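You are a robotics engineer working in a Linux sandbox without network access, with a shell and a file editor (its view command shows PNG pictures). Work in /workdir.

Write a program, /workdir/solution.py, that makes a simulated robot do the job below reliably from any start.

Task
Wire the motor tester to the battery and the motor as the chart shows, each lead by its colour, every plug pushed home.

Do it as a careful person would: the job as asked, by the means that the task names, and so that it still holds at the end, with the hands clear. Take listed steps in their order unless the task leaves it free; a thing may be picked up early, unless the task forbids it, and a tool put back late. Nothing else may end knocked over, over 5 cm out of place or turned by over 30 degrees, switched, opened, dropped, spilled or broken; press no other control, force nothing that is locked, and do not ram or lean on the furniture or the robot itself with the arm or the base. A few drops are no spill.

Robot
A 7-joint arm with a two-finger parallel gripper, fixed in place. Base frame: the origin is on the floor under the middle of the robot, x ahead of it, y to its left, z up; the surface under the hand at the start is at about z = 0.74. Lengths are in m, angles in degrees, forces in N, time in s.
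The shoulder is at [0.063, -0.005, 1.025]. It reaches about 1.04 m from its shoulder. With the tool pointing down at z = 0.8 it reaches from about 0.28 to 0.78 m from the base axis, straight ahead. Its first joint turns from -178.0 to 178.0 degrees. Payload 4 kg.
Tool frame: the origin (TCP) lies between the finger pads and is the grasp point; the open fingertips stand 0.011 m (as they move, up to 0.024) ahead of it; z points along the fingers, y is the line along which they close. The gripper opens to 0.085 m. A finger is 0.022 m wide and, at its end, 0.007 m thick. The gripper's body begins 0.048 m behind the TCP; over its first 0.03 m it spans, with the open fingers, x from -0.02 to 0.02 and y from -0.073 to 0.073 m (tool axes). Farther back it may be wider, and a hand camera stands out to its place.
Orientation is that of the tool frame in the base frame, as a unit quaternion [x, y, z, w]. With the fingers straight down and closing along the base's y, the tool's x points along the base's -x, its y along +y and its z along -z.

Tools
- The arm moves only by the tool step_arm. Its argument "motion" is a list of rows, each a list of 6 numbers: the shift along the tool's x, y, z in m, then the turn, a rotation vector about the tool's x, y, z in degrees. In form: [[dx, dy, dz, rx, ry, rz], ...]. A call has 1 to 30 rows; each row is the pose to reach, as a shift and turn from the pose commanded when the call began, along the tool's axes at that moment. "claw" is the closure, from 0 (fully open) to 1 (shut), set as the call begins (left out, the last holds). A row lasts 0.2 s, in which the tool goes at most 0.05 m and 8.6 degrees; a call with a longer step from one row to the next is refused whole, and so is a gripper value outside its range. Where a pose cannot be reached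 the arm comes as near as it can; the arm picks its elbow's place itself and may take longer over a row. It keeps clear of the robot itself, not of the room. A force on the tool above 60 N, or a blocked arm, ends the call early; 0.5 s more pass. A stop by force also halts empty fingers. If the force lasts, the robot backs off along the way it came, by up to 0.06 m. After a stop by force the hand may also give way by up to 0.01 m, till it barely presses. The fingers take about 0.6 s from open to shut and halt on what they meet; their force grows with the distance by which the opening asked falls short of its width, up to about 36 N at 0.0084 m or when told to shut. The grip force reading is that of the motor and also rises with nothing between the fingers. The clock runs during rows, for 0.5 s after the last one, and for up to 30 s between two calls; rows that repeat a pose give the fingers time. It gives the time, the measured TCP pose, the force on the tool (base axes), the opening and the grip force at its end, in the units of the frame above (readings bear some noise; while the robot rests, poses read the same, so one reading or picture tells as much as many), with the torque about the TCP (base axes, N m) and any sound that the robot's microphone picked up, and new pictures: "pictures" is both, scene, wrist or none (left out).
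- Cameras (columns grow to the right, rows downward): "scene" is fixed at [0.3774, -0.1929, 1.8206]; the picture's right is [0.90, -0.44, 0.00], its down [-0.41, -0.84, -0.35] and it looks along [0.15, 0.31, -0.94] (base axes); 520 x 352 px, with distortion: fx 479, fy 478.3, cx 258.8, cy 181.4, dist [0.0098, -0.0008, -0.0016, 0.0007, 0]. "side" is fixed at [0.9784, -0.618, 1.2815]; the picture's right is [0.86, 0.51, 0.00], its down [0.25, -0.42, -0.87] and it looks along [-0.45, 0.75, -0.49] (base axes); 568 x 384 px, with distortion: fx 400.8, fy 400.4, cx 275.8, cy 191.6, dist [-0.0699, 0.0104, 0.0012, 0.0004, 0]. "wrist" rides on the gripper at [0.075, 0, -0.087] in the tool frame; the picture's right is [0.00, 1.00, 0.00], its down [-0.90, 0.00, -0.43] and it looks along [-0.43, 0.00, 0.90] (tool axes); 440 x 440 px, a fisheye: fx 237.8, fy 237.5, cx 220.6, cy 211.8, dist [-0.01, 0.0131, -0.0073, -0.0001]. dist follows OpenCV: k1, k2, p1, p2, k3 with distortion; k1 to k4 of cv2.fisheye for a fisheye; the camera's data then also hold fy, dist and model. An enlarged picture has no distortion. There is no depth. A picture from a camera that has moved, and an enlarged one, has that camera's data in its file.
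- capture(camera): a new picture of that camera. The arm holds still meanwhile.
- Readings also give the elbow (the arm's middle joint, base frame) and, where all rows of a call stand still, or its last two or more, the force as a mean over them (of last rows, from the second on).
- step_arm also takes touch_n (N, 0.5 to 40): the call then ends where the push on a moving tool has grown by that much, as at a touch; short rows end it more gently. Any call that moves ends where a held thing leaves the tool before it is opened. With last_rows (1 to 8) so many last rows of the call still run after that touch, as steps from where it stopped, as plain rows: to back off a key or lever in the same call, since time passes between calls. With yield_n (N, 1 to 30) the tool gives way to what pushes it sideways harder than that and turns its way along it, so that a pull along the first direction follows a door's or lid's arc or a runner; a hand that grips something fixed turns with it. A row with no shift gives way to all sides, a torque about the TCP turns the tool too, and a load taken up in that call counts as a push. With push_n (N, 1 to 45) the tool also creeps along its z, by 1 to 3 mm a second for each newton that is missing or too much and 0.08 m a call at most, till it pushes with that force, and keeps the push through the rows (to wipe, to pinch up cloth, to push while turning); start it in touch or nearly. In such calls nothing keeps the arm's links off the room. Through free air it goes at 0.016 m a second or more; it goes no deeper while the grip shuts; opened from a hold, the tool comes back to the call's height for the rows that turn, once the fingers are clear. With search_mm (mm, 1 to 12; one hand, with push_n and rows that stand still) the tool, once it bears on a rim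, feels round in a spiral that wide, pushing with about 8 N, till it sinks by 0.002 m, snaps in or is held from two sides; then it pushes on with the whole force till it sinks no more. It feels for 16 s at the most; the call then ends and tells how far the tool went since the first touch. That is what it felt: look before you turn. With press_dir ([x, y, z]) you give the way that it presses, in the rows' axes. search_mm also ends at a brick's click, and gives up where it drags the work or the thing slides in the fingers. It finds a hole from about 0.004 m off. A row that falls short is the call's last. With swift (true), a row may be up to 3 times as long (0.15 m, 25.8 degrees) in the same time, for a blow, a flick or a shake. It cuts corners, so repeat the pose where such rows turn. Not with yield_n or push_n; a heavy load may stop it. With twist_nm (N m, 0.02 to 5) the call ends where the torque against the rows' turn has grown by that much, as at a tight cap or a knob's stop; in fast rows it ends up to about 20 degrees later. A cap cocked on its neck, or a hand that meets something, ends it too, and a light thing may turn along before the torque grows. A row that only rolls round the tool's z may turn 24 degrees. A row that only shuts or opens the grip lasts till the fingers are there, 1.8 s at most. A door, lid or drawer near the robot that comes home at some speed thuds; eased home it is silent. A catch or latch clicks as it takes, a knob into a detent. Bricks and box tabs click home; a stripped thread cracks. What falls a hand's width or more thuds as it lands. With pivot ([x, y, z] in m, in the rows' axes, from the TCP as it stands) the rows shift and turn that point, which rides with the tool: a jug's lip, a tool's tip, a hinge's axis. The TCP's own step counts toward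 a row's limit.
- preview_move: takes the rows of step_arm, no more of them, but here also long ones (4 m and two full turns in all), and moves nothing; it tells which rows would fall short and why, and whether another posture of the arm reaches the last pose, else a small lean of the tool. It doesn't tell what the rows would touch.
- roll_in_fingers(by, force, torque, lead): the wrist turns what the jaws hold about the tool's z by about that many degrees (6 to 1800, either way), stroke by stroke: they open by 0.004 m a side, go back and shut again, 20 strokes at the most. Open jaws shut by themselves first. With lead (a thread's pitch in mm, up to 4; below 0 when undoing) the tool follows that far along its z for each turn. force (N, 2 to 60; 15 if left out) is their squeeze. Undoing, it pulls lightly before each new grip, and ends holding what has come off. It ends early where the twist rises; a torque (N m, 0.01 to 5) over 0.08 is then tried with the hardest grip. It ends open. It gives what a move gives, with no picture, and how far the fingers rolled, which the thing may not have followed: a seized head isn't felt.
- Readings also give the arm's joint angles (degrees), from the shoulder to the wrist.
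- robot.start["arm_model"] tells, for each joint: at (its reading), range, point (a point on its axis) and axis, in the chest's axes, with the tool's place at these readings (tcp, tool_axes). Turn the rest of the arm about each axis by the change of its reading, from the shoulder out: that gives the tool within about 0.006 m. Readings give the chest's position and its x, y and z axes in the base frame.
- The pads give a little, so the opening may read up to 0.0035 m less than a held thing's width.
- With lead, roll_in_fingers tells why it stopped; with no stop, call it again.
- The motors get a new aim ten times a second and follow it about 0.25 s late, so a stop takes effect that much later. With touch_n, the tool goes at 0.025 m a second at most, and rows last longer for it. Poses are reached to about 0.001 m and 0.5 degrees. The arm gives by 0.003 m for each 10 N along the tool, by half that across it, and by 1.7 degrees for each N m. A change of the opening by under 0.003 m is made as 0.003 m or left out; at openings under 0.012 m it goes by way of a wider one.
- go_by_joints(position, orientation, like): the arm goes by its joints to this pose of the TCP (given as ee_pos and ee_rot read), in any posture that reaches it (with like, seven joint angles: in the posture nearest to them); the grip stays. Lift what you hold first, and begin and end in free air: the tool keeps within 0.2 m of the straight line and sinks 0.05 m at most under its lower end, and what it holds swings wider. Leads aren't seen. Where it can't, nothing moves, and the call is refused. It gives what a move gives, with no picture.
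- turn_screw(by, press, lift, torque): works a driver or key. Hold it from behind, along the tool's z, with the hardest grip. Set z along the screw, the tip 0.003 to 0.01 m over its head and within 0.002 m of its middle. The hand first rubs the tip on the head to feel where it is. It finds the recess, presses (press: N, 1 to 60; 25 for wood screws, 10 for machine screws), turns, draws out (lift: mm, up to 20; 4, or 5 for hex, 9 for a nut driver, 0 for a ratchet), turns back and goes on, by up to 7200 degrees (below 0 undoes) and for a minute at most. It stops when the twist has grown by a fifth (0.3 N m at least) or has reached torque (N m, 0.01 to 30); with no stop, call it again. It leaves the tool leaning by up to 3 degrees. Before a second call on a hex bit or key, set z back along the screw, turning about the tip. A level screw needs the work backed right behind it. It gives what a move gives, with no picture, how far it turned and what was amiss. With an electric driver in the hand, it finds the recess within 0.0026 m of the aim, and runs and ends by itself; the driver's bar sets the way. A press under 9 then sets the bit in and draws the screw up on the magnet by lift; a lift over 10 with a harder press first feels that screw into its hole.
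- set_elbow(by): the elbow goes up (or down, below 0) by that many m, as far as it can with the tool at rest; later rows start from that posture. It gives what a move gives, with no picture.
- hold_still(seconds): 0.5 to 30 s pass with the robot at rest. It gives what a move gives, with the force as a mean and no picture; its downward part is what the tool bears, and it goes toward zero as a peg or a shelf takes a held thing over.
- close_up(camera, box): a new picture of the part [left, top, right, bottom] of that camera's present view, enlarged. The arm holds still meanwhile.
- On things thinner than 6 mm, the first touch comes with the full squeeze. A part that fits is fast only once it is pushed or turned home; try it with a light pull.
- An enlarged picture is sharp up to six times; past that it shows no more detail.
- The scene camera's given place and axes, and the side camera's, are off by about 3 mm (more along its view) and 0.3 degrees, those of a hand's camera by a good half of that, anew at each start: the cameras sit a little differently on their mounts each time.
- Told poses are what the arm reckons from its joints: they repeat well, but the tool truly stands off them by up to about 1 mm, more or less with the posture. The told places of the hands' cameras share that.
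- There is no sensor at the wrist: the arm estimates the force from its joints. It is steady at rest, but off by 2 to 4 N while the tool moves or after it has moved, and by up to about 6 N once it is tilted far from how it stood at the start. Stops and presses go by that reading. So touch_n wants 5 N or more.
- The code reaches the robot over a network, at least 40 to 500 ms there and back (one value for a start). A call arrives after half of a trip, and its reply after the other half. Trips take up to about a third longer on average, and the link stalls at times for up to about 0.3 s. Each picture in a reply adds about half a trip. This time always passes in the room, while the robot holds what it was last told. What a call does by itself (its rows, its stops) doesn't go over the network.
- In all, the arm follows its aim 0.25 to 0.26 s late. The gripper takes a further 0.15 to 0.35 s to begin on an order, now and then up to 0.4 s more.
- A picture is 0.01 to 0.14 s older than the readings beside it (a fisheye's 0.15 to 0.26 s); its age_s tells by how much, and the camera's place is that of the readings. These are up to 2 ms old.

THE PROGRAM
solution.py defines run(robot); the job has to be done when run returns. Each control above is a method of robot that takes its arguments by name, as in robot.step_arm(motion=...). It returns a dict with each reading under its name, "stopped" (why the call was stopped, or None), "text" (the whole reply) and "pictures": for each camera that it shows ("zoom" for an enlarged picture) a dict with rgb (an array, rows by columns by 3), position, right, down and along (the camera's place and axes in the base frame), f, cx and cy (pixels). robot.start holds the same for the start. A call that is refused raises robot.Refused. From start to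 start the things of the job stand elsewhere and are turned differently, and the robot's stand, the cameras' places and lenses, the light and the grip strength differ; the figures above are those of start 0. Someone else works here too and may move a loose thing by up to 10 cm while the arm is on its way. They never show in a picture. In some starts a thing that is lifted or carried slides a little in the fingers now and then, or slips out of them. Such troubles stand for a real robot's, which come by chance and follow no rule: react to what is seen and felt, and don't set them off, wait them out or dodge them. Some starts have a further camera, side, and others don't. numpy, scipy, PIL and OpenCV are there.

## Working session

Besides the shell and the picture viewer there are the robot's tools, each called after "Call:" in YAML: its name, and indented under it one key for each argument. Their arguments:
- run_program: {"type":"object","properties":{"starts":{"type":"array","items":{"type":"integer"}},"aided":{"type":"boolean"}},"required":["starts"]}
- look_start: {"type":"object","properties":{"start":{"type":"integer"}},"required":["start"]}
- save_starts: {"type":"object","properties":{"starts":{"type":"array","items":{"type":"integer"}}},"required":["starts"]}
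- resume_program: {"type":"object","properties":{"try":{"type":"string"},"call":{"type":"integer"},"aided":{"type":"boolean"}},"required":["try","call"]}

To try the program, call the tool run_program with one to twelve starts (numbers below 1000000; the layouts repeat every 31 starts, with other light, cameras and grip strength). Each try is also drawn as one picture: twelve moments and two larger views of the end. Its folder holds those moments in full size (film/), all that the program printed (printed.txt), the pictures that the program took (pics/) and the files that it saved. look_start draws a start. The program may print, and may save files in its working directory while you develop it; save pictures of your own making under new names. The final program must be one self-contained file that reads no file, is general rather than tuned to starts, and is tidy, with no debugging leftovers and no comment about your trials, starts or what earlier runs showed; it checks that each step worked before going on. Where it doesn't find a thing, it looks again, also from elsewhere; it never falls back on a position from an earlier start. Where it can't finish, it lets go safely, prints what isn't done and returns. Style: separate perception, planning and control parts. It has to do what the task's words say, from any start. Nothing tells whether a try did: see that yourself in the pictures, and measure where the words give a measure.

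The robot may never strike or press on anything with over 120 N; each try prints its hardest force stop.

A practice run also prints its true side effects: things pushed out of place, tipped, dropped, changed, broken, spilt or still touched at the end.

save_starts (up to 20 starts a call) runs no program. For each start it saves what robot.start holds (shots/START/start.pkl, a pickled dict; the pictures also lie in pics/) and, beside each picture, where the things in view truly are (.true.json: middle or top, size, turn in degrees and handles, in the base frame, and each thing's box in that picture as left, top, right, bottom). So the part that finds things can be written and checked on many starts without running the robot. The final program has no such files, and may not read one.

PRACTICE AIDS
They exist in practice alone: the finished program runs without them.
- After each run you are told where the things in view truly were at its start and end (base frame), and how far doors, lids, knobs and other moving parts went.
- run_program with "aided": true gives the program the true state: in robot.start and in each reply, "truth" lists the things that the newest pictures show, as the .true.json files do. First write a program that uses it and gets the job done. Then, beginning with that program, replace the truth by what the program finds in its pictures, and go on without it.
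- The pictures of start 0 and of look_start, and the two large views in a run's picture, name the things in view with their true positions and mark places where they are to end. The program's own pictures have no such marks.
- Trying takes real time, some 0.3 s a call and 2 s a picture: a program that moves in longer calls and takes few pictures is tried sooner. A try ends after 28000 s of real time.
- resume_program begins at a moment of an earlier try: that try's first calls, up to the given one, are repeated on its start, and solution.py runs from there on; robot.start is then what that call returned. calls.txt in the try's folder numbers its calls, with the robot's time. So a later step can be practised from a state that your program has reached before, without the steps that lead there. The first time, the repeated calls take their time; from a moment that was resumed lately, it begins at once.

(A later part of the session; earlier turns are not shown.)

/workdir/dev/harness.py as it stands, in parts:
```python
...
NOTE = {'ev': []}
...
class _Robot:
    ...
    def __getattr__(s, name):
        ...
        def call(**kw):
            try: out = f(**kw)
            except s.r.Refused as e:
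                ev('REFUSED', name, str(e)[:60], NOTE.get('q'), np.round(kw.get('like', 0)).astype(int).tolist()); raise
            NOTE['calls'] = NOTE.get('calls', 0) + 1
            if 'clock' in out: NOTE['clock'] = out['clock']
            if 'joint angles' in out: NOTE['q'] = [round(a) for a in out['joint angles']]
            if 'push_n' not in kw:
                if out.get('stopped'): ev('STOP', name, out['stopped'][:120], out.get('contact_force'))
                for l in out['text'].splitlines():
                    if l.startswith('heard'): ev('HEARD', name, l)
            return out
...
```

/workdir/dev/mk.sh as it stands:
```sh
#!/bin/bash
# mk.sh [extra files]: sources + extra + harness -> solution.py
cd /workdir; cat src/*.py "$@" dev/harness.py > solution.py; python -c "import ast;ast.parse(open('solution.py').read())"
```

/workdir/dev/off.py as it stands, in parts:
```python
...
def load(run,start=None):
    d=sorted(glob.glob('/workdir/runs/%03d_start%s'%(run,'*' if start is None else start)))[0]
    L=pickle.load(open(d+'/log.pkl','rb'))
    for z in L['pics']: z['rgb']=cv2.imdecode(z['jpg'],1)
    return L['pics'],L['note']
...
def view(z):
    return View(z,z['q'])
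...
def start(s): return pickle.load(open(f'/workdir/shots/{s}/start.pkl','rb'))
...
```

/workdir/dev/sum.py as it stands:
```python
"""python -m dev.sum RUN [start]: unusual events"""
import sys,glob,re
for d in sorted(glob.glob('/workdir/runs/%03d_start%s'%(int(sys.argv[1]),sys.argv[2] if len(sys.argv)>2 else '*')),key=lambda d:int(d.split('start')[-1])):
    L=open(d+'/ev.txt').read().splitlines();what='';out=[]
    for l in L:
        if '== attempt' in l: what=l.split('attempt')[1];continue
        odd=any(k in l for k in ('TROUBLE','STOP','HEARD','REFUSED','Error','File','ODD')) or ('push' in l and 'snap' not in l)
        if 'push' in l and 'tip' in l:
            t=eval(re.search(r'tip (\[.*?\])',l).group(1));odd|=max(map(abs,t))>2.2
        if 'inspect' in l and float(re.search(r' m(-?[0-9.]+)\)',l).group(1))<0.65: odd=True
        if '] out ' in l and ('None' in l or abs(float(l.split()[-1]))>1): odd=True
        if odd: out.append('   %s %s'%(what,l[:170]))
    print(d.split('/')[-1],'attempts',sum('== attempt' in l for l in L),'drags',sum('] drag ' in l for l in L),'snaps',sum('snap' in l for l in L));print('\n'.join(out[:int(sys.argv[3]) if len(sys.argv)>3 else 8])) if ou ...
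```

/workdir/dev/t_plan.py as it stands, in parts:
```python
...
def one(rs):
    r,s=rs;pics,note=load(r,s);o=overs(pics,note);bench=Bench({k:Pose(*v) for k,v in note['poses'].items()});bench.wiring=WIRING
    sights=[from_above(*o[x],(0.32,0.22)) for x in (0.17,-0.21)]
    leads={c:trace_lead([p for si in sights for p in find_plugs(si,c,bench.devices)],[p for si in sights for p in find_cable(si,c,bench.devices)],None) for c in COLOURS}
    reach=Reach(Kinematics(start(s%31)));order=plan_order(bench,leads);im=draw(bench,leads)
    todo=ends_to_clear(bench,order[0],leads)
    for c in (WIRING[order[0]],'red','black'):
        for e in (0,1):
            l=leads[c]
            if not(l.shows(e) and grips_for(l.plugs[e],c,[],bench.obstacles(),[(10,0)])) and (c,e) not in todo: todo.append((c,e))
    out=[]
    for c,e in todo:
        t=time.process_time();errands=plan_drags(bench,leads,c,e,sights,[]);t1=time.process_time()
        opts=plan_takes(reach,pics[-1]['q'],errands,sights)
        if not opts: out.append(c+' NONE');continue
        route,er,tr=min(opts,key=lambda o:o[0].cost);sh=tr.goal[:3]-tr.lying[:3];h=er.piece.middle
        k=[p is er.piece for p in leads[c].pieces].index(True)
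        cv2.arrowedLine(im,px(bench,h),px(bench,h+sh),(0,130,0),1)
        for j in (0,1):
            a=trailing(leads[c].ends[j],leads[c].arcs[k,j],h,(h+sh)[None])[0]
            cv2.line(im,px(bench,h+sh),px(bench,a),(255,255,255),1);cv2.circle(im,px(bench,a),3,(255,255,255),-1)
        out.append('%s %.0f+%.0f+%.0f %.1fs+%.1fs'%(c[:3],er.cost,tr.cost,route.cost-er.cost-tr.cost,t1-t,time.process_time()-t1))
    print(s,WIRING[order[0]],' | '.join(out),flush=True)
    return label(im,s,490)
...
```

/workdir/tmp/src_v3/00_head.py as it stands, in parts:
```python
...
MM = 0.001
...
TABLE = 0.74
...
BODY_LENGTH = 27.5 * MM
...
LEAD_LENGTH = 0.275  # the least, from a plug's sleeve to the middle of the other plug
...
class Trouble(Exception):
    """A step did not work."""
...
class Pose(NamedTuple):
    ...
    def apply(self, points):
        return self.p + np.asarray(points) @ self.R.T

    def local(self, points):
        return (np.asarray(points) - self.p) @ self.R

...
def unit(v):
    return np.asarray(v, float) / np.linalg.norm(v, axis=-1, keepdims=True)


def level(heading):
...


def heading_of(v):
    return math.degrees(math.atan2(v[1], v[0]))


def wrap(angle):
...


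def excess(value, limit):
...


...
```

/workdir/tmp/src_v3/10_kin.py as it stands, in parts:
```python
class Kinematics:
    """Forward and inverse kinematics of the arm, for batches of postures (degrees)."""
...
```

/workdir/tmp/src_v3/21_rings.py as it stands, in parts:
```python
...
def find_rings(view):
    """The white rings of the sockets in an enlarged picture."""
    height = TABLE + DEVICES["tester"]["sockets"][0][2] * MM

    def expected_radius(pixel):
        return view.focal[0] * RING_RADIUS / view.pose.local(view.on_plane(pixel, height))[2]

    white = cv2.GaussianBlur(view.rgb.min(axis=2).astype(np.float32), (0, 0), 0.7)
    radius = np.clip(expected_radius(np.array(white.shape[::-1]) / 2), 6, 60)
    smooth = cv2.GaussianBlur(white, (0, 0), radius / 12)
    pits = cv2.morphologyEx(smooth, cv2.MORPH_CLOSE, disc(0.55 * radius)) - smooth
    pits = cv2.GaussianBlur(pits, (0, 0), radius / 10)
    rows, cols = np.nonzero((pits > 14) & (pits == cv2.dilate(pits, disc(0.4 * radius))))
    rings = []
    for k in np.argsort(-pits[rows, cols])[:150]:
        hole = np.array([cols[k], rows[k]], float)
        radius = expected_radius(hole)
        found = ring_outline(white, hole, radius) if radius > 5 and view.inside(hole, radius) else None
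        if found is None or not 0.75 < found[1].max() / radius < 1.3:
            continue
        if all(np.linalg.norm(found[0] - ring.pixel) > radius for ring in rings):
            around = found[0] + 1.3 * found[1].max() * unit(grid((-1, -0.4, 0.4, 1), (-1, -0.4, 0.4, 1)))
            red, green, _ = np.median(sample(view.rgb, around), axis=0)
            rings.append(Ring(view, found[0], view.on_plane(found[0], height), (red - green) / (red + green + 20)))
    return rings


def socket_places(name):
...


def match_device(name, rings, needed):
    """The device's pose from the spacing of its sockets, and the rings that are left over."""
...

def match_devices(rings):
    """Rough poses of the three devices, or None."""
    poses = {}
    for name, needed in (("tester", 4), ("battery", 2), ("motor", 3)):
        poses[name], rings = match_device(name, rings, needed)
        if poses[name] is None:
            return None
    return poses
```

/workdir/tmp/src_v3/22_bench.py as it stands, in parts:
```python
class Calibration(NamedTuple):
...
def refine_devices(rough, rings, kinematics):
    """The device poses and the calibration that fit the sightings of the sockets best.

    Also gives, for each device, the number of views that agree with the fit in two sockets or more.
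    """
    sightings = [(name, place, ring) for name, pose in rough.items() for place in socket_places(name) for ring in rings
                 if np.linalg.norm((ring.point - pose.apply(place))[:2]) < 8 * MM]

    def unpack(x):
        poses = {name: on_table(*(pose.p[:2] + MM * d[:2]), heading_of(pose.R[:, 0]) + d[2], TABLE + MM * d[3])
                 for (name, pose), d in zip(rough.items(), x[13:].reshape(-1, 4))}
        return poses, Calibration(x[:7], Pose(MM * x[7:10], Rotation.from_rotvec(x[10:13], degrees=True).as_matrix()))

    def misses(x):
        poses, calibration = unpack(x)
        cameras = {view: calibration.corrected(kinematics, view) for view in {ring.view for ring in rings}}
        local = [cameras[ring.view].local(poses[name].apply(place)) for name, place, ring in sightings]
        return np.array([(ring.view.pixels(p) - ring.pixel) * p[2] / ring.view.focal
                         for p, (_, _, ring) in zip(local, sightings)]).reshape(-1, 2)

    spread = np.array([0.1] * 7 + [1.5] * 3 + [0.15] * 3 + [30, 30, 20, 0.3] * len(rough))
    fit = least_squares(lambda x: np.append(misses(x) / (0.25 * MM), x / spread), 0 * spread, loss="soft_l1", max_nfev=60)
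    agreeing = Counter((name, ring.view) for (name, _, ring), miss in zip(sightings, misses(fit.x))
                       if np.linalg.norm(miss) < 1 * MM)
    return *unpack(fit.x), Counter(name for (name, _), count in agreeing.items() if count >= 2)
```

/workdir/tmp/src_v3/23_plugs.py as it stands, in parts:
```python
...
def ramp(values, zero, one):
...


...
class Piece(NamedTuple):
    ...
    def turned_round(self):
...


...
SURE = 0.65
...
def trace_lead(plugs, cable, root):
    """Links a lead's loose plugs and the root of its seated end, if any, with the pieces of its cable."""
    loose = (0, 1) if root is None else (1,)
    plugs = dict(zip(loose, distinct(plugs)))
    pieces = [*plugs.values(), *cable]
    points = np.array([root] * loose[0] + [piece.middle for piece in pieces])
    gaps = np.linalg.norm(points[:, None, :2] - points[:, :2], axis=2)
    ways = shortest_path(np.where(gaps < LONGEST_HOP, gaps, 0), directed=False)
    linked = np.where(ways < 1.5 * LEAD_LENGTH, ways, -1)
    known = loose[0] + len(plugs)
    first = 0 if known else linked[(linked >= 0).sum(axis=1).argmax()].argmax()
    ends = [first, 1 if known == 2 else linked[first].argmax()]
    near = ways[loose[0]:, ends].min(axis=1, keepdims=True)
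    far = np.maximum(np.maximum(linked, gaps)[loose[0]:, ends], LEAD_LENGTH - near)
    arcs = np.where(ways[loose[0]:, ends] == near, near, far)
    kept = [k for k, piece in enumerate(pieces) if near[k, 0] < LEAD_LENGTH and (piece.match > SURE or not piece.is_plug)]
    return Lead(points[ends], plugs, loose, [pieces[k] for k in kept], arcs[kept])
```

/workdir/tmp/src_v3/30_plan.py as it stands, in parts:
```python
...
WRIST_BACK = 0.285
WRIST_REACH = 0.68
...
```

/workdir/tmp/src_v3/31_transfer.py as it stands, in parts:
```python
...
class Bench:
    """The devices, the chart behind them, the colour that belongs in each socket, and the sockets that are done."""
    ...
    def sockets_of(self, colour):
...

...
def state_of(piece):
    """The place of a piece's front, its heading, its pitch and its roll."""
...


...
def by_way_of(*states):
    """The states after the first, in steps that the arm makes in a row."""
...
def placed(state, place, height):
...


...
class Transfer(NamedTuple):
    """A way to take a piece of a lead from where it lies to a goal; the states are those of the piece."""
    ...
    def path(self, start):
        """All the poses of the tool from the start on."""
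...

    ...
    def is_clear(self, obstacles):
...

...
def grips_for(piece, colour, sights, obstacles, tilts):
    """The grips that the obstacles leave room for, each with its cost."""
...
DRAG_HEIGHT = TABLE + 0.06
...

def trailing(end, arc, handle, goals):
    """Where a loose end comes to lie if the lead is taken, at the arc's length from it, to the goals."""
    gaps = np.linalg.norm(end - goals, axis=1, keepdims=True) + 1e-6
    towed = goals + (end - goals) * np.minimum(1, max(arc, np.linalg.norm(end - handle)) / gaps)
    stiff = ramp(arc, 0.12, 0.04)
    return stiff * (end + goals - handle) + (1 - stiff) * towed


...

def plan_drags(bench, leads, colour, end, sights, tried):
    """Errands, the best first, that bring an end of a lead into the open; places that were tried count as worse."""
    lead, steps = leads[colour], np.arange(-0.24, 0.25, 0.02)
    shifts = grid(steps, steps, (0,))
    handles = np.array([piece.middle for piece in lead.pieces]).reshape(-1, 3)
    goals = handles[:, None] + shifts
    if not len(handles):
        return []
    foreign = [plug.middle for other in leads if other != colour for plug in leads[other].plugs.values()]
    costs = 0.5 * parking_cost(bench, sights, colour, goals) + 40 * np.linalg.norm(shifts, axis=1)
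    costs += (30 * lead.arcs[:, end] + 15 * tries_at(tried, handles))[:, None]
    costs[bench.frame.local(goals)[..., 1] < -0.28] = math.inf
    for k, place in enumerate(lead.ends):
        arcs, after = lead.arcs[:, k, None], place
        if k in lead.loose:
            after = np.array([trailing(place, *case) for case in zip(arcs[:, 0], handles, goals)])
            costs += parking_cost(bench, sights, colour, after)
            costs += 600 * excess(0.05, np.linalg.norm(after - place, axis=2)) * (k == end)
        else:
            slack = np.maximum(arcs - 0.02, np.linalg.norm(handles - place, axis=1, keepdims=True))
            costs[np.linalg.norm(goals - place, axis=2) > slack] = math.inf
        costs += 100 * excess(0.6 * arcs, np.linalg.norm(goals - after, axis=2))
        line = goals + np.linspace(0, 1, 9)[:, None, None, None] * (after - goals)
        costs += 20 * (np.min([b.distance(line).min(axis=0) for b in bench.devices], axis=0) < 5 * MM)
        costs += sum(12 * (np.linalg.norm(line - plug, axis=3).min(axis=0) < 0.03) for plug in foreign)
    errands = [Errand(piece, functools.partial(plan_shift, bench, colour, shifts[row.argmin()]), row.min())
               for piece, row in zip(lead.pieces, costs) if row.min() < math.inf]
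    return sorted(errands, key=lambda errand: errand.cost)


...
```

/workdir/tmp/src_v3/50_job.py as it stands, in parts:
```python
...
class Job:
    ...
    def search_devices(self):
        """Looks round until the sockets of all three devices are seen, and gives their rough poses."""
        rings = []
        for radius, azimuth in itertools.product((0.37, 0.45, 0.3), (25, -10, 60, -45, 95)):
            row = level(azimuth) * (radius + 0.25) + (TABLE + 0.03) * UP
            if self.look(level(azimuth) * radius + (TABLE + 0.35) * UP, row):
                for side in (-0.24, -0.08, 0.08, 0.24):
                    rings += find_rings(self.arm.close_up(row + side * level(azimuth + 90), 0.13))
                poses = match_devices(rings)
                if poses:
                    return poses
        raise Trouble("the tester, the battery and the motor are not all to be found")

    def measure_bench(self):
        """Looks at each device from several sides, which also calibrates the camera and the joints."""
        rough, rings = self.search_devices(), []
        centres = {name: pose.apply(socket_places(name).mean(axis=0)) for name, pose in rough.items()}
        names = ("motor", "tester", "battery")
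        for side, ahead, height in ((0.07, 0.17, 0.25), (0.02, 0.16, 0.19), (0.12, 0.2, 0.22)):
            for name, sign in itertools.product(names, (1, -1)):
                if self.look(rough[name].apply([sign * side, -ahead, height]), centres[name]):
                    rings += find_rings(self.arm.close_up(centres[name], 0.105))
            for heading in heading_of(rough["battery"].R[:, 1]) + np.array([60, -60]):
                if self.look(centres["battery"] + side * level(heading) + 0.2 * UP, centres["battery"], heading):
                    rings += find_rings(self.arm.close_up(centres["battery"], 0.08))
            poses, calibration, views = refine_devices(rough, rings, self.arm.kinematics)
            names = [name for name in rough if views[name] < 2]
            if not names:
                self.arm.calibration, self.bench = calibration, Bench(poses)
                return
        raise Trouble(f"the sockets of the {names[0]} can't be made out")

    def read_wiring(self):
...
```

```bash
cd /workdir && python - <<'E'
s=open('src/21_rings.py').read()
a=s.index("def match_devices(rings):")
s=s[:a]+'''def match_covered_battery(tester, rings):
    """The pose of a battery that stands square beside the tester and shows only one socket, or None."""
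    rings = [ring for ring in rings if tester.local(ring.point)[0] < -0.12]
    counts = [sum(np.linalg.norm(ring.point - other.point) < 12 * MM for other in rings) for ring in rings]
    if max(counts, default=0) < 2:
        return None
    ring = rings[np.argmax(counts)]
    origin = ring.point - tester.R @ socket_places("battery")[0 if ring.redness > 0.3 else 1]
    return Pose(np.array([*origin[:2], TABLE]), tester.R)


def match_devices(rings, lenient):
    """Rough poses of the three devices, or None."""
    poses = {}
    for name, needed in (("tester", 4), ("battery", 2), ("motor", 3)):
        poses[name], rings = match_device(name, rings, needed)
    if lenient and poses["tester"] and not poses["battery"]:
        poses["battery"] = match_covered_battery(poses["tester"], rings)
    return poses if all(poses.values()) else None


'''
open('src/21_rings.py','w').write(s)
s=open('src/22_bench.py').read()
s=s.replace("""    Also gives, for each device, the number of views that agree with the fit in two sockets or more.
""","""    Also gives, for each device, the number of its sockets whose places two sightings or more bear out.
""")
s=s.replace("""    sightings = [(name, place, ring) for name, pose in rough.items() for place in socket_places(name) for ring in rings
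                 if np.linalg.norm((ring.point - pose.apply(place))[:2]) < 8 * MM]
""","""    sightings = [(name, place, ring) for name, pose in rough.items() for place in socket_places(name) for ring in rings
                 if np.linalg.norm((ring.point - pose.apply(place))[:2]) < 15 * MM]
""")
a=s.index("    spread = np.array(")
s=s[:a]+'''    def residuals(x):
        poses = unpack(x)[0]
        askew = heading_of(poses["tester"].R.T @ poses["battery"].R[:, 0])
        return np.concatenate([misses(x).ravel() / (0.25 * MM), x / spread, [askew]])

    spread = np.array([0.1] * 7 + [1.5] * 3 + [0.15] * 3 + [30, 30, 20, 0.3] * len(rough))
    x = 0 * spread
    for tolerance in (2 * MM, 1 * MM):
        x = least_squares(residuals, x, loss="soft_l1", max_nfev=60).x
        sightings = [sighting for sighting, miss in zip(sightings, misses(x)) if np.linalg.norm(miss) < tolerance]
    counts = Counter((name, place[0]) for name, place, _ in sightings)
    return *unpack(x), Counter(name for (name, _), count in counts.items() if count >= 2)


'''
open('src/22_bench.py','w').write(s)
s=open('src/50_job.py').read()
s=s.replace("""        rings = []
        for radius, azimuth in""","""        rings, looks = [], 0
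        for radius, azimuth in""")
s=s.replace("""                poses = match_devices(rings)
""","""                looks += 1
                poses = match_devices(rings, lenient=looks > 2)
""")
s=s.replace("""            poses, calibration, views = refine_devices(rough, rings, self.arm.kinematics)
            names = [name for name in rough if views[name] < 2]
            if not names:
                self.arm.calibration, self.bench = calibration, Bench(poses)
                return
        raise Trouble(f"the sockets of the {names[0]} can't be made out")
""","""            poses, calibration, sure = refine_devices(rough, rings, self.arm.kinematics)
            names = [name for name in rough if sure[name] < 2]
            if not names:
                break
        for name in names:
            if name != "battery" or not sure[name]:
                raise Trouble(f"the sockets of the {name} can't be made out")
        self.arm.calibration, self.bench = calibration, Bench(poses)
""")
open('src/50_job.py','w').write(s)

s=open('src/23_plugs.py').read()
s=s.replace("""    kept = [k for k, piece in enumerate(pieces) if near[k, 0] < LEAD_LENGTH and (piece.match > SURE or not piece.is_plug)]
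""","""    off_plugs = gaps[loose[0]:, loose[0]:known].min(axis=1, initial=math.inf)
    kept = [k for k, piece in enumerate(pieces) if near[k, 0] < LEAD_LENGTH
            and (piece.match > SURE if piece.is_plug else off_plugs[k] > 38 * MM)]
""")
open('src/23_plugs.py','w').write(s)

s=open('src/31_transfer.py').read()
a=s.index("def trailing(");b=s.index("def plan_drags(")
s=s[:a]+'''def trailing(end, arc, handle, goals, root):
    """Where a loose end comes to lie if the lead is taken, at the arc's length from it, to the goals."""
    gaps = np.linalg.norm(end - goals, axis=1, keepdims=True) + 1e-6
    towed = goals + (end - goals) * np.minimum(1, max(arc, np.linalg.norm(end - handle)) / gaps)
    ahead = end - handle if root is None else arc * unit((goals - root) * [1, 1, 0])
    stiff = ramp(arc, 0.12, 0.04)
    return stiff * (goals + ahead) + (1 - stiff) * towed


def plan_shift(bench, colour, shift, piece, sights):
    """Transfers, the best first, that lift a piece of a lead and lay it down shifted, in line with a seated end."""
    obstacles, root, turn, transfers = bench.obstacles(), bench.root(colour), 0, []
    if root is not None:
        askew = wrap(heading_of(piece.axis) - heading_of(piece.middle - root))
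        turn = wrap(heading_of(piece.middle + shift - root) - heading_of(piece.middle - root))
        turn -= askew if piece.is_plug else wrap(2 * askew) / 2
    for way in (piece, piece.turned_round()):
        lying, height = state_of(way), max(DRAG_HEIGHT, way.front[2] + 0.03)
        front = way.middle + shift + BODY_LENGTH / 2 * level(lying[3] + turn)
        goal = np.array([*front[:2], TABLE + way.radius + 4 * MM, lying[3] + turn, 0, 0])
        carry = by_way_of(lying, placed(lying, lying, height), placed(goal, goal, height), goal)
        transfers += [Transfer(grip, lying, carry, goal, cost)
                      for cost, grip in grips_for(way, colour, sights, obstacles, ((0, 0), (20, 6), (40, 12)))]
    return sorted((transfer for transfer in transfers if transfer.is_clear(obstacles)), key=lambda transfer: transfer.cost)


'''+s[b:]
s=s.replace("""    lead, steps = leads[colour], np.arange(-0.24, 0.25, 0.02)
""","""    lead, root, steps = leads[colour], bench.root(colour), np.arange(-0.24, 0.25, 0.02)
""")
s=s.replace("""trailing(place, *case) for case in""","""trailing(place, *case, root) for case in""")
s=s.replace("""(k == end)
        else:""","""(k == end)
            if root is not None and any(socket.upright for socket in bench.sockets_of(colour)):
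                wrist = np.linalg.norm((after - WRIST_BACK * math.sqrt(0.5) * unit(after - root))[..., :2], axis=-1)
                costs += 300 * (excess(0.43, wrist) + excess(wrist, WRIST_REACH))
        else:""")
open('src/31_transfer.py','w').write(s)
s=open('dev/t_plan.py').read()
s=s.replace("(h+sh)[None])","(h+sh)[None],None)")
open('dev/t_plan.py','w').write(s)
E
cat > dev/t_bench.py <<'E'
from dev.off import *
import os
from multiprocessing import Pool
def one(d):
    L=pickle.load(open(d+'/log.pkl','rb'));s=int(d.split('start')[-1]);kin=Kinematics(start(s%31));pics=[z for z in L['pics'] if z['tag'] in('search_devices','measure_bench')]
    for z in pics: z['rgb']=cv2.imdecode(z['jpg'],1)
    rings=[];old={k:Pose(*v) for k,v in L['note']['poses'].items()}
    for i,z in enumerate(p for p in pics if p['tag']=='search_devices'):
        rings+=find_rings(view(z))
        if i%4==3:
            rough=match_devices(rings,i>8)
            if rough: break
    srch=rings
    rings=[r for z in [z for z in pics if z['tag']=='measure_bench'][:8] for r in find_rings(view(z))]
    poses,cal,sure=refine_devices(rough,rings,kin)
    rel=lambda P:(P['tester'].local(P['battery'].apply(socket_places('battery')))[:,:2].ravel()*1e3).round(1)
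    out=f'{s} looks {i//4+1} {list(sure.values())} {rel(poses)} diff {max(np.abs(poses[k].p-old[k].p).max() for k in old)*1e3:.2f}'
    plus=old['battery'].apply(socket_places('battery')[0]);hide=lambda R:[r for r in R if np.linalg.norm((r.point-plus)[:2])>.03]
    rough=match_devices(hide(srch)*2,True)
    if rough:
        poses,cal,sure=refine_devices(rough,hide(rings),kin);out+=f' hidden {sure["battery"]} {rel(poses)}'
    return out
if __name__=='__main__':
    ds=[d for d in sorted(glob.glob('/workdir/runs/*')) if os.path.exists(d+'/log.pkl') and int(d.split('/')[-1][:3]) in map(int,sys.argv[1:])]
    with Pool(2) as p: print('\n'.join(p.map(one,ds)))
E
time python -m dev.t_bench 25 26 17
```

```text
16 looks 1 [5, 2, 3] [-277.7   43.7 -163.7   43.7] diff 0.55 hidden 1 [-277.7   43.7 -163.7   43.7]
31 looks 1 [5, 2, 3] [-278.    43.7 -164.    43.7] diff 0.10 hidden 1 [-277.9   43.7 -163.9   43.7]
32 looks 3 [5, 2, 3] [-278.1   43.9 -164.1   43.9] diff 0.00 hidden 1 [-278.1   43.9 -164.1   43.9]
33 looks 3 [5, 2, 3] [-278.2   43.9 -164.2   43.9] diff 0.00 hidden 1 [-278.2   43.9 -164.2   43.9]
34 looks 3 [5, 2, 3] [-278.    44.3 -164.    44.2] diff 0.00 hidden 1 [-278.    44.2 -164.    44.2]
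35 looks 2 [5, 2, 3] [-278.3   44.2 -164.3   44.1] diff 0.89 hidden 1 [-278.2   44.1 -164.2   44.1]
36 looks 3 [5, 2, 3] [-277.8   43.7 -163.8   43.7] diff 0.09 hidden 1 [-277.8   43.8 -163.8   43.8]
37 looks 1 [5, 2, 3] [-278.    43.9 -164.    43.9] diff 0.00 hidden 1 [-278.    43.9 -164.    43.9]
38 looks 1 [5, 2, 3] [-278.2   44.1 -164.2   44.1] diff 0.01 hidden 1 [-278.3   44.  -164.3   44. ]
39 looks 2 [5, 2, 3] [-277.8   43.7 -163.8   43.7] diff 0.00 hidden 1 [-277.9   43.7 -163.9   43.7]
40 looks 1 [5, 2, 3] [-278.3   44.1 -164.3   44.1] diff 0.00 hidden 1 [-278.2   44.  -164.2   44.1]
41 looks 3 [5, 2, 3] [-278.1   43.9 -164.1   44. ] diff 0.00 hidden 1 [-278.1   43.9 -164.1   43.9]
23 looks 2 [5, 2, 3] [-278.   44. -164.   44.] diff 0.00 hidden 1 [-278.1   43.9 -164.1   43.9]
5 looks 3 [5, 2, 3] [-277.9   43.6 -163.9   43.7] diff 0.00 hidden 1 [-277.9   43.7 -163.9   43.7]
6 looks 1 [5, 2, 3] [-278.    43.8 -164.    43.8] diff 0.31 hidden 1 [-278.    43.8 -164.    43.8]
16 looks 1 [5, 2, 3] [-278.2   44.1 -164.2   44.1] diff 0.07 hidden 1 [-278.2   44.  -164.2   44. ]
17 looks 1 [5, 2, 3] [-278.3   43.9 -164.3   43.9] diff 0.00 hidden 1 [-278.3   43.9 -164.3   43.9]
20 looks 1 [5, 2, 3] [-278.    43.8 -164.    43.9] diff 0.59 hidden 1 [-278.    43.9 -164.    43.9]
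22 looks 1 [5, 2, 3] [-278.    43.8 -164.    43.8] diff 0.16 hidden 1 [-278.    43.8 -164.    43.8]
25 looks 1 [5, 2, 3] [-278.1   44.  -164.1   44. ] diff 0.00 hidden 1 [-278.1   44.  -164.1   44. ]
28 looks 2 [5, 2, 3] [-278.2   44.  -164.2   44. ] diff 0.00 hidden 1 [-278.1   44.  -164.1   44. ]
29 looks 2 [5, 2, 3] [-278.    43.8 -164.    43.8] diff 0.00 hidden 1 [-278.    43.7 -164.    43.8]
36 looks 3 [5, 2, 3] [-278.2   44.4 -164.2   44.3] diff 0.08 hidden 1 [-278.3   44.2 -164.3   44.2]
real	0m28.466s
user	0m53.621s
sys	0m0.632s
```

```bash
cd /workdir && python - <<'E'
s=open('dev/harness.py').read()
s=s.replace("            if 'clock' in out:","            if name != 'close_up': NOTE.setdefault('log', []).append((NOTE['calls'], name, {k: (v if k != 'motion' else len(v)) for k, v in kw.items()}, out['text']))\n            if 'clock' in out:")
open('dev/harness.py','w').write(s)
s=open('dev/sum.py').read()
s=s.replace("abs(float(l.split()[-1]))>1)","float(l.split()[-1])>1 or float(l.split()[-2])<0.45)")
s=s.replace("        if odd:","        if '] take None' in l: nones+=1\n        if odd:").replace("out=[]","out=[];nones=0").replace("'snaps',","'none',nones,'snaps',")
open('dev/sum.py','w').write(s)
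E
dev/mk.sh
```

```text
(no output)
```

Call:
run_program:
  starts: [62,63,64,65,66,69,70,71,72,73,29]

```text
start 62: the program ran to its end; ended at 847 s after 421 calls; force stops 0; side effects: none; picture: runs/027_start62/film.png
truly, at the start (base frame, m): black lead middle [0.402, 0.378, 0.743]; black plug middle [0.297, 0.506, 0.746], turned 66.0 degrees; black plug middle [0.506, 0.25, 0.746], turned 142.0 degrees; red lead middle [0.311, 0.317, 0.743]; red plug middle [0.2, 0.451, 0.746], turned -143.0 degrees; red plug middle [0.426, 0.185, 0.746], turned 46.0 degrees; blue lead middle [0.682, 0.088, 0.743]; blue plug middle [0.55, 0.166, 0.746], turned -128.0 degrees; blue plug middle [0.812, 0.009, 0.746], turned 64.0 degrees; yellow lead middle [0.629, 0.018, 0.743]; yellow plug middle [0.515, 0.119, 0.746], turned -133.0 degrees; yellow plug middle [0.744, -0.084, 0.746], turned -131.0 degrees; orange lead middle [0.769, -0.009, 0.743]; orange plug middle [0.676, 0.113, 0.746], turned -109.0 degrees; orange plug middle [0.861, -0.131, 0.746], turned -148.0 degrees
truly, at the end (base frame, m): black lead middle [0.48, 0.304, 0.798]; black plug middle [0.492, 0.39, 0.78], turned 26.0 degrees; black plug middle [0.537, 0.269, 0.774], turned 27.0 degrees; red lead middle [0.429, 0.353, 0.801]; red plug middle [0.412, 0.471, 0.78], turned -13.0 degrees; red plug middle [0.512, 0.294, 0.774], turned -44.0 degrees; blue lead middle [0.586, 0.123, 0.763]; blue plug middle [0.57, 0.236, 0.774], turned 147.0 degrees; blue plug middle [0.7, 0.106, 0.774], turned 167.0 degrees; yellow lead middle [0.608, 0.098, 0.77]; yellow plug middle [0.595, 0.211, 0.774], turned 146.0 degrees; yellow plug middle [0.725, 0.081, 0.774], turned -14.0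 degrees; orange lead middle [0.638, 0.071, 0.766]; orange plug middle [0.619, 0.187, 0.774], turned 135.0 degrees; orange plug middle [0.749, 0.057, 0.774], turned 135.0 degrees; wiring chart middle [0.734, 0.379, 0.873], turned -40.0 degrees
seated 10 cpu 33

start 63: the program ran to its end; ended at 867 s after 464 calls; force stops 0; side effects: none; picture: runs/027_start63/film.png
truly, at the start (base frame, m): black lead middle [0.262, 0.449, 0.743]; black plug middle [0.147, 0.568, 0.746], turned 71.0 degrees; black plug middle [0.376, 0.33, 0.746], turned 147.0 degrees; red lead middle [0.2, 0.314, 0.743]; red plug middle [0.079, 0.44, 0.746], turned -138.0 degrees; red plug middle [0.325, 0.191, 0.746], turned 49.0 degrees; blue lead middle [0.597, 0.13, 0.746]; blue plug middle [0.497, 0.245, 0.746], turned -133.0 degrees; blue plug middle [0.704, 0.022, 0.746], turned 48.0 degrees; yellow lead middle [0.547, 0.188, 0.744]; yellow plug middle [0.426, 0.281, 0.746], turned -112.0 degrees; yellow plug middle [0.669, 0.098, 0.746], turned 4.0 degrees; orange lead middle [0.416, 0.198, 0.743]; orange plug middle [0.276, 0.258, 0.746], turned 66.0 degrees; orange plug middle [0.555, 0.134, 0.746], turned -118.0 degrees
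truly, at the end (base frame, m): black lead middle [0.365, 0.408, 0.784]; black plug middle [0.386, 0.496, 0.78], turned 31.0 degrees; black plug middle [0.431, 0.375, 0.774], turned -56.0 degrees; red lead middle [0.323, 0.459, 0.803]; red plug middle [0.305, 0.577, 0.78], turned -15.0 degrees; red plug middle [0.406, 0.4, 0.774], turned -146.0 degrees; blue lead middle [0.48, 0.246, 0.77]; blue plug middle [0.464, 0.342, 0.774], turned 136.0 degrees; blue plug middle [0.594, 0.212, 0.774], turned -45.0 degrees; yellow lead middle [0.503, 0.205, 0.763]; yellow plug middle [0.489, 0.317, 0.774], turned 114.0 degrees; yellow plug middle [0.619, 0.187, 0.774], turned 129.0 degrees; orange lead middle [0.527, 0.178, 0.768]; orange plug middle [0.513, 0.293, 0.774], turned 169.0 degrees; orange plug middle [0.643, 0.163, 0.774], turned 92.0 degrees; wiring chart middle [0.664, 0.486, 0.873], turned -44.0 degrees
The black lead to the battery: the plug does not go in.
seated 10 cpu 34

start 64: the program ran to its end; ended at 665 s after 386 calls; force stops 0; side effects: none; picture: runs/027_start64/film.png
truly, at the start (base frame, m): black lead middle [0.29, 0.532, 0.743]; black plug middle [0.204, 0.673, 0.746], turned 58.0 degrees; black plug middle [0.376, 0.392, 0.746], turned 135.0 degrees; red lead middle [0.258, 0.319, 0.743]; red plug middle [0.146, 0.453, 0.746], turned -142.0 degrees; red plug middle [0.374, 0.187, 0.746], turned 46.0 degrees; blue lead middle [0.654, 0.195, 0.743]; blue plug middle [0.53, 0.285, 0.746], turned -127.0 degrees; blue plug middle [0.781, 0.109, 0.746], turned 55.0 degrees; yellow lead middle [0.406, 0.186, 0.743]; yellow plug middle [0.307, 0.303, 0.746], turned -140.0 degrees; yellow plug middle [0.505, 0.07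, 0.746], turned -138.0 degrees; orange lead middle [0.369, 0.137, 0.743]; orange plug middle [0.257, 0.241, 0.746], turned 46.0 degrees; orange plug middle [0.478, 0.029, 0.746], turned -138.0 degrees
truly, at the end (base frame, m): black lead middle [0.406, 0.442, 0.794]; black plug middle [0.421, 0.532, 0.78], turned -13.0 degrees; black plug middle [0.466, 0.411, 0.774], turned -25.0 degrees; red lead middle [0.359, 0.494, 0.805]; red plug middle [0.341, 0.612, 0.78], turned -15.0 degrees; red plug middle [0.441, 0.436, 0.774], turned 8.0 degrees; blue lead middle [0.515, 0.265, 0.764]; blue plug middle [0.499, 0.378, 0.774], turned -70.0 degrees; blue plug middle [0.629, 0.247, 0.774], turned -41.0 degrees; yellow lead middle [0.538, 0.24, 0.766]; yellow plug middle [0.524, 0.353, 0.774], turned 147.0 degrees; yellow plug middle [0.654, 0.223, 0.774], turned -1.0 degrees; orange lead middle [0.563, 0.214, 0.768]; orange plug middle [0.549, 0.328, 0.774], turned -79.0 degrees; orange plug middle [0.679, 0.198, 0.774], turned -9.0 degrees; wiring chart middle [0.572, 0.637, 0.873], turned -52.0 degrees
seated 10 cpu 26

start 65: the program ran to its end; ended at 889 s after 469 calls; force stops 0; side effects: none; picture: runs/027_start65/film.png
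truly, at the start (base frame, m): black lead middle [0.32, 0.588, 0.743]; black plug middle [0.244, 0.734, 0.746], turned 48.0 degrees; black plug middle [0.418, 0.454, 0.746], turned -163.0 degrees; red lead middle [0.211, 0.433, 0.743]; red plug middle [0.115, 0.579, 0.746], turned -149.0 degrees; red plug middle [0.312, 0.29, 0.746], turned 39.0 degrees; blue lead middle [0.475, 0.176, 0.743]; blue plug middle [0.395, 0.307, 0.746], turned -149.0 degrees; blue plug middle [0.559, 0.048, 0.746], turned 33.0 degrees; yellow lead middle [0.69, 0.17, 0.743]; yellow plug middle [0.591, 0.286, 0.746], turned -140.0 degrees; yellow plug middle [0.79, 0.054, 0.746], turned -139.0 degrees; orange lead middle [0.486, 0.095, 0.743]; orange plug middle [0.397, 0.221, 0.746], turned 108.0 degrees; orange plug middle [0.597, -0.01, 0.746], turned 84.0 degrees
truly, at the end (base frame, m): black lead middle [0.398, 0.44, 0.797]; black plug middle [0.421, 0.532, 0.78], turned -13.0 degrees; black plug middle [0.466, 0.411, 0.774], turned -37.0 degrees; red lead middle [0.358, 0.494, 0.802]; red plug middle [0.341, 0.612, 0.78], turned -14.0 degrees; red plug middle [0.441, 0.436, 0.774], turned 110.0 degrees; blue lead middle [0.514, 0.265, 0.767]; blue plug middle [0.499, 0.378, 0.774], turned 35.0 degrees; blue plug middle [0.629, 0.248, 0.774], turned 15.0 degrees; yellow lead middle [0.538, 0.24, 0.765]; yellow plug middle [0.524, 0.353, 0.774], turned -54.0 degrees; yellow plug middle [0.654, 0.223, 0.774], turned 72.0 degrees; orange lead middle [0.561, 0.211, 0.768]; orange plug middle [0.549, 0.328, 0.774], turned -56.0 degrees; orange plug middle [0.679, 0.198, 0.774], turned -26.0 degrees; wiring chart middle [0.613, 0.552, 0.873], turned -42.0 degrees
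The red lead to the tester: the carry was cut short: stopped in row 4: the held thing left the tool; the commanded pose is now the measured one.
seated 10 cpu 35

start 66: the program ran to its end; ended at 899 s after 429 calls; force stops 0; side effects: none; picture: runs/027_start66/film.png
truly, at the start (base frame, m): black lead middle [0.431, 0.499, 0.743]; black plug middle [0.323, 0.624, 0.746], turned 68.0 degrees; black plug middle [0.538, 0.374, 0.746], turned 144.0 degrees; red lead middle [0.347, 0.369, 0.743]; red plug middle [0.23, 0.499, 0.746], turned -140.0 degrees; red plug middle [0.468, 0.242, 0.746], turned 48.0 degrees; blue lead middle [0.705, 0.133, 0.743]; blue plug middle [0.597, 0.241, 0.746], turned -136.0 degrees; blue plug middle [0.817, 0.029, 0.746], turned 47.0 degrees; yellow lead middle [0.695, 0.1, 0.743]; yellow plug middle [0.588, 0.209, 0.746], turned -136.0 degrees; yellow plug middle [0.803, -0.008, 0.746], turned -135.0 degrees; orange lead middle [0.584, 0.089, 0.743]; orange plug middle [0.452, 0.167, 0.746], turned 59.0 degrees; orange plug middle [0.713, 0.007, 0.746], turned -125.0 degrees
truly, at the end (base frame, m): black lead middle [0.51, 0.41, 0.804]; black plug middle [0.528, 0.497, 0.78], turned 74.0 degrees; black plug middle [0.572, 0.375, 0.774], turned -45.0 degrees; red lead middle [0.464, 0.459, 0.803]; red plug middle [0.447, 0.577, 0.78], turned -15.0 degrees; red plug middle [0.547, 0.4, 0.774], turned 128.0 degrees; blue lead middle [0.621, 0.23, 0.764]; blue plug middle [0.605, 0.342, 0.774], turned 177.0 degrees; blue plug middle [0.735, 0.212, 0.774], turned -46.0 degrees; yellow lead middle [0.644, 0.205, 0.766]; yellow plug middle [0.63, 0.317, 0.774], turned 148.0 degrees; yellow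 plug middle [0.76, 0.187, 0.774], turned -42.0 degrees; orange lead middle [0.669, 0.178, 0.768]; orange plug middle [0.655, 0.293, 0.774], turned -167.0 degrees; orange plug middle [0.785, 0.163, 0.774], turned 2.0 degrees; wiring chart middle [0.804, 0.511, 0.873], turned -38.0 degrees
The black lead to the battery: the plug does not go in.
seated 10 cpu 29

start 69: the program ran to its end; ended at 752 s after 394 calls; force stops 0; side effects: none; picture: runs/027_start69/film.png
truly, at the start (base frame, m): black lead middle [0.38, 0.421, 0.743]; black plug middle [0.284, 0.555, 0.746], turned 63.0 degrees; black plug middle [0.476, 0.287, 0.746], turned 139.0 degrees; red lead middle [0.319, 0.347, 0.743]; red plug middle [0.208, 0.483, 0.746], turned -143.0 degrees; red plug middle [0.433, 0.215, 0.746], turned 45.0 degrees; blue lead middle [0.743, 0.109, 0.743]; blue plug middle [0.609, 0.182, 0.746], turned -171.0 degrees; blue plug middle [0.881, 0.042, 0.746], turned 69.0 degrees; yellow lead middle [0.741, 0.086, 0.744]; yellow plug middle [0.654, 0.212, 0.746], turned 29.0 degrees; yellow plug middle [0.828, -0.04, 0.746], turned -149.0 degrees; orange lead middle [0.553, 0.025, 0.743]; orange plug middle [0.423, 0.105, 0.746], turned 58.0 degrees; orange plug middle [0.68, -0.06, 0.746], turned -127.0 degrees
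truly, at the end (base frame, m): black lead middle [0.477, 0.373, 0.791]; black plug middle [0.492, 0.461, 0.78], turned -12.0 degrees; black plug middle [0.537, 0.34, 0.774], turned 134.0 degrees; red lead middle [0.429, 0.423, 0.803]; red plug middle [0.411, 0.542, 0.78], turned -15.0 degrees; red plug middle [0.512, 0.365, 0.774], turned 69.0 degrees; blue lead middle [0.585, 0.194, 0.765]; blue plug middle [0.57, 0.307, 0.774], turned 142.0 degrees; blue plug middle [0.7, 0.177, 0.774], turned -39.0 degrees; yellow lead middle [0.609, 0.168, 0.767]; yellow plug middle [0.595, 0.282, 0.774], turned 176.0 degrees; yellow plug middle [0.725, 0.152, 0.774], turned -45.0 degrees; orange lead middle [0.633, 0.143, 0.768]; orange plug middle [0.619, 0.257, 0.774], turned 141.0 degrees; orange plug middle [0.749, 0.127, 0.774], turned -27.0 degrees; wiring chart middle [0.677, 0.519, 0.873], turned -41.0 degrees
seated 10 cpu 27

start 70: the program ran to its end; ended at 984 s after 491 calls; force stops 0; side effects: none; picture: runs/027_start70/film.png
truly, at the start (base frame, m): black lead middle [0.479, 0.179, 0.743]; black plug middle [0.495, 0.343, 0.746], turned 157.0 degrees; black plug middle [0.464, 0.015, 0.746], turned 155.0 degrees; red lead middle [0.505, 0.101, 0.743]; red plug middle [0.503, 0.276, 0.746], turned 176.0 degrees; red plug middle [0.512, -0.074, 0.746], turned 7.0 degrees; blue lead middle [0.444, -0.327, 0.743]; blue plug middle [0.44, -0.174, 0.746], turned -179.0 degrees; blue plug middle [0.454, -0.48, 0.746], turned 3.0 degrees; yellow lead middle [0.517, -0.303, 0.744]; yellow plug middle [0.484, -0.154, 0.746], turned 18.0 degrees; yellow plug middle [0.558, -0.451, 0.746], turned 162.0 degrees; orange lead middle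 [0.389, -0.218, 0.743]; orange plug middle [0.426, -0.069, 0.746], turned -15.0 degrees; orange plug middle [0.348, -0.365, 0.746], turned 161.0 degrees; wiring chart middle [0.759, -0.19, 0.873], turned -99.0 degrees
truly, at the end (base frame, m): black lead middle [0.501, 0.027, 0.817]; black plug middle [0.574, 0.078, 0.78], turned 30.0 degrees; black plug middle [0.52, -0.039, 0.774], turned -90.0 degrees; red lead middle [0.504, 0.096, 0.804]; red plug middle [0.574, 0.192, 0.78], turned -62.0 degrees; red plug middle [0.52, -0.004, 0.774], turned -70.0 degrees; blue lead middle [0.45, -0.179, 0.765]; blue plug middle [0.52, -0.086, 0.774], turned -93.0 degrees; blue plug middle [0.52, -0.27, 0.774], turned 97.0 degrees; yellow lead middle [0.451, -0.214, 0.763]; yellow plug middle [0.52, -0.121, 0.774], turned -90.0 degrees; yellow plug middle [0.52, -0.305, 0.774], turned -90.0 degrees; orange lead middle [0.451, -0.246, 0.767]; orange plug middle [0.52, -0.156, 0.774], turned -97.0 degrees; orange plug middle [0.52, -0.34, 0.774], turned 77.0 degrees
seated 10 cpu 40

start 71: the program ran to its end; ended at 849 s after 467 calls; force stops 0; side effects: none; picture: runs/027_start71/film.png
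truly, at the start (base frame, m): black lead middle [0.372, 0.519, 0.743]; black plug middle [0.247, 0.626, 0.746], turned 77.0 degrees; black plug middle [0.498, 0.412, 0.746], turned 153.0 degrees; red lead middle [0.354, 0.435, 0.743]; red plug middle [0.204, 0.526, 0.746], turned -124.0 degrees; red plug middle [0.506, 0.348, 0.746], turned 65.0 degrees; blue lead middle [0.717, 0.218, 0.743]; blue plug middle [0.61, 0.328, 0.746], turned -142.0 degrees; blue plug middle [0.827, 0.112, 0.746], turned 54.0 degrees; yellow lead middle [0.606, 0.239, 0.743]; yellow plug middle [0.469, 0.307, 0.746], turned -102.0 degrees; yellow plug middle [0.737, 0.163, 0.746], turned 43.0 degrees; orange lead middle [0.582, 0.086, 0.743]; orange plug middle [0.446, 0.157, 0.746], turned 62.0 degrees; orange plug middle [0.715, 0.012, 0.746], turned -122.0 degrees
truly, at the end (base frame, m): black lead middle [0.469, 0.437, 0.809]; black plug middle [0.492, 0.532, 0.78], turned 162.0 degrees; black plug middle [0.537, 0.411, 0.774], turned -172.0 degrees; red lead middle [0.429, 0.494, 0.803]; red plug middle [0.412, 0.612, 0.78], turned -15.0 degrees; red plug middle [0.512, 0.436, 0.774], turned 67.0 degrees; blue lead middle [0.602, 0.26, 0.768]; blue plug middle [0.569, 0.377, 0.774], turned 118.0 degrees; blue plug middle [0.7, 0.248, 0.774], turned -45.0 degrees; yellow lead middle [0.608, 0.24, 0.767]; yellow plug middle [0.595, 0.353, 0.774], turned -107.0 degrees; yellow plug middle [0.725, 0.223, 0.774], turned -18.0 degrees; orange lead middle [0.633, 0.214, 0.769]; orange plug middle [0.619, 0.328, 0.774], turned -112.0 degrees; orange plug middle [0.749, 0.198, 0.774], turned -6.0 degrees; wiring chart middle [0.695, 0.604, 0.873], turned -45.0 degrees
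seated 10 cpu 36

start 72: the program ran to its end; ended at 833 s after 455 calls; force stops 0; side effects: none; picture: runs/027_start72/film.png
truly, at the start (base frame, m): black lead middle [0.288, 0.513, 0.743]; black plug middle [0.208, 0.657, 0.746], turned 58.0 degrees; black plug middle [0.367, 0.368, 0.746], turned 140.0 degrees; red lead middle [0.243, 0.578, 0.744]; red plug middle [0.127, 0.71, 0.746], turned -156.0 degrees; red plug middle [0.362, 0.45, 0.746], turned -158.0 degrees; blue lead middle [0.63, 0.181, 0.743]; blue plug middle [0.514, 0.28, 0.746], turned -129.0 degrees; blue plug middle [0.75, 0.085, 0.746], turned 50.0 degrees; yellow lead middle [0.419, 0.126, 0.743]; yellow plug middle [0.339, 0.256, 0.746], turned -149.0 degrees; yellow plug middle [0.5, -0.004, 0.746], turned -146.0 degrees; orange lead middle [0.549, 0.059, 0.743]; orange plug middle [0.429, 0.154, 0.746], turned 51.0 degrees; orange plug middle [0.666, -0.039, 0.746], turned -133.0 degrees
truly, at the end (base frame, m): black lead middle [0.372, 0.41, 0.787]; black plug middle [0.386, 0.496, 0.78], turned 29.0 degrees; black plug middle [0.431, 0.375, 0.774], turned -28.0 degrees; red lead middle [0.322, 0.459, 0.803]; red plug middle [0.305, 0.577, 0.78], turned -16.0 degrees; red plug middle [0.406, 0.4, 0.774], turned -42.0 degrees; blue lead middle [0.479, 0.229, 0.765]; blue plug middle [0.464, 0.342, 0.774], turned -97.0 degrees; blue plug middle [0.594, 0.212, 0.774], turned -37.0 degrees; yellow lead middle [0.502, 0.204, 0.769]; yellow plug middle [0.489, 0.317, 0.774], turned -143.0 degrees; yellow plug middle [0.619, 0.187, 0.774], turned 3.0 degrees; orange lead middle [0.528, 0.178, 0.767]; orange plug middle [0.513, 0.293, 0.774], turned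 153.0 degrees; orange plug middle [0.643, 0.163, 0.774], turned -27.0 degrees
seated 10 cpu 35

start 73: the program ran to its end; ended at 744 s after 415 calls; force stops 0; side effects: none; picture: runs/027_start73/film.png
truly, at the start (base frame, m): black lead middle [0.383, 0.348, 0.744]; black plug middle [0.317, 0.5, 0.746], turned 19.0 degrees; black plug middle [0.448, 0.197, 0.746], turned -157.0 degrees; red lead middle [0.379, 0.418, 0.743]; red plug middle [0.234, 0.516, 0.746], turned -127.0 degrees; red plug middle [0.526, 0.323, 0.746], turned 61.0 degrees; blue lead middle [0.711, 0.114, 0.743]; blue plug middle [0.591, 0.209, 0.746], turned -129.0 degrees; blue plug middle [0.833, 0.022, 0.746], turned 53.0 degrees; yellow lead middle [0.605, 0.048, 0.743]; yellow plug middle [0.545, 0.188, 0.746], turned -163.0 degrees; yellow plug middle [0.666, -0.093, 0.746], turned 61.0 degrees; orange lead middle [0.674, -0.021, 0.744]; orange plug middle [0.547, 0.065, 0.746], turned -34.0 degrees; orange plug middle [0.796, -0.111, 0.746], turned -125.0 degrees
truly, at the end (base frame, m): black lead middle [0.51, 0.337, 0.805]; black plug middle [0.527, 0.426, 0.78], turned -15.0 degrees; black plug middle [0.572, 0.305, 0.774], turned 23.0 degrees; red lead middle [0.464, 0.389, 0.801]; red plug middle [0.447, 0.506, 0.78], turned -16.0 degrees; red plug middle [0.547, 0.33, 0.774], turned -143.0 degrees; blue lead middle [0.622, 0.16, 0.762]; blue plug middle [0.605, 0.271, 0.774], turned -58.0 degrees; blue plug middle [0.735, 0.141, 0.774], turned -46.0 degrees; yellow lead middle [0.646, 0.136, 0.765]; yellow plug middle [0.63, 0.247, 0.774], turned -44.0 degrees; yellow plug middle [0.76, 0.117, 0.774], turned -169.0 degrees; orange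 lead middle [0.67, 0.106, 0.774]; orange plug middle [0.655, 0.222, 0.774], turned -45.0 degrees; orange plug middle [0.785, 0.092, 0.774], turned -46.0 degrees; wiring chart middle [0.695, 0.523, 0.873], turned -44.0 degrees
seated 10 cpu 31

start 29: the program ran to its end; ended at 870 s after 473 calls; force stops 0; side effects: none; picture: runs/027_start29/film.png
truly, at the start (base frame, m): black lead middle [0.532, 0.162, 0.757]; black plug middle [0.575, 0.316, 0.746], turned -122.0 degrees; black plug middle [0.495, -0.002, 0.746], turned 118.0 degrees; red lead middle [0.329, 0.069, 0.743]; red plug middle [0.343, 0.243, 0.746], turned 173.0 degrees; red plug middle [0.319, -0.106, 0.746], turned 1.0 degrees; blue lead middle [0.339, -0.146, 0.743]; blue plug middle [0.393, -0.002, 0.746], turned 159.0 degrees; blue plug middle [0.291, -0.291, 0.746], turned -19.0 degrees; yellow lead middle [0.466, -0.195, 0.743]; yellow plug middle [0.442, -0.044, 0.746], turned -172.0 degrees; yellow plug middle [0.491, -0.347, 0.746], turned -169.0 degrees; orange lead middle [0.411, -0.279, 0.743]; orange plug middle [0.434, -0.128, 0.746], turned -10.0 degrees; orange plug middle [0.383, -0.43, 0.746], turned 166.0 degrees
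truly, at the end (base frame, m): black lead middle [0.482, 0.076, 0.788]; black plug middle [0.574, 0.128, 0.78], turned 30.0 degrees; black plug middle [0.52, 0.011, 0.774], turned -90.0 degrees; red lead middle [0.504, 0.149, 0.798]; red plug middle [0.574, 0.242, 0.78], turned -60.0 degrees; red plug middle [0.52, 0.046, 0.774], turned 92.0 degrees; blue lead middle [0.448, -0.128, 0.769]; blue plug middle [0.52, -0.036, 0.774], turned -153.0 degrees; blue plug middle [0.52, -0.22, 0.774], turned -65.0 degrees; yellow lead middle [0.449, -0.167, 0.768]; yellow plug middle [0.52, -0.071, 0.774], turned 91.0 degrees; yellow plug middle [0.52, -0.255, 0.774], turned 90.0 degrees; orange lead middle [0.454, -0.2, 0.77]; orange plug middle [0.52, -0.106, 0.774], turned 25.0 degrees; orange plug middle [0.52, -0.29, 0.774], turned 110.0 degrees; wiring chart middle [0.756, -0.056, 0.873], turned -81.0 degrees
seated 10 cpu 42
```

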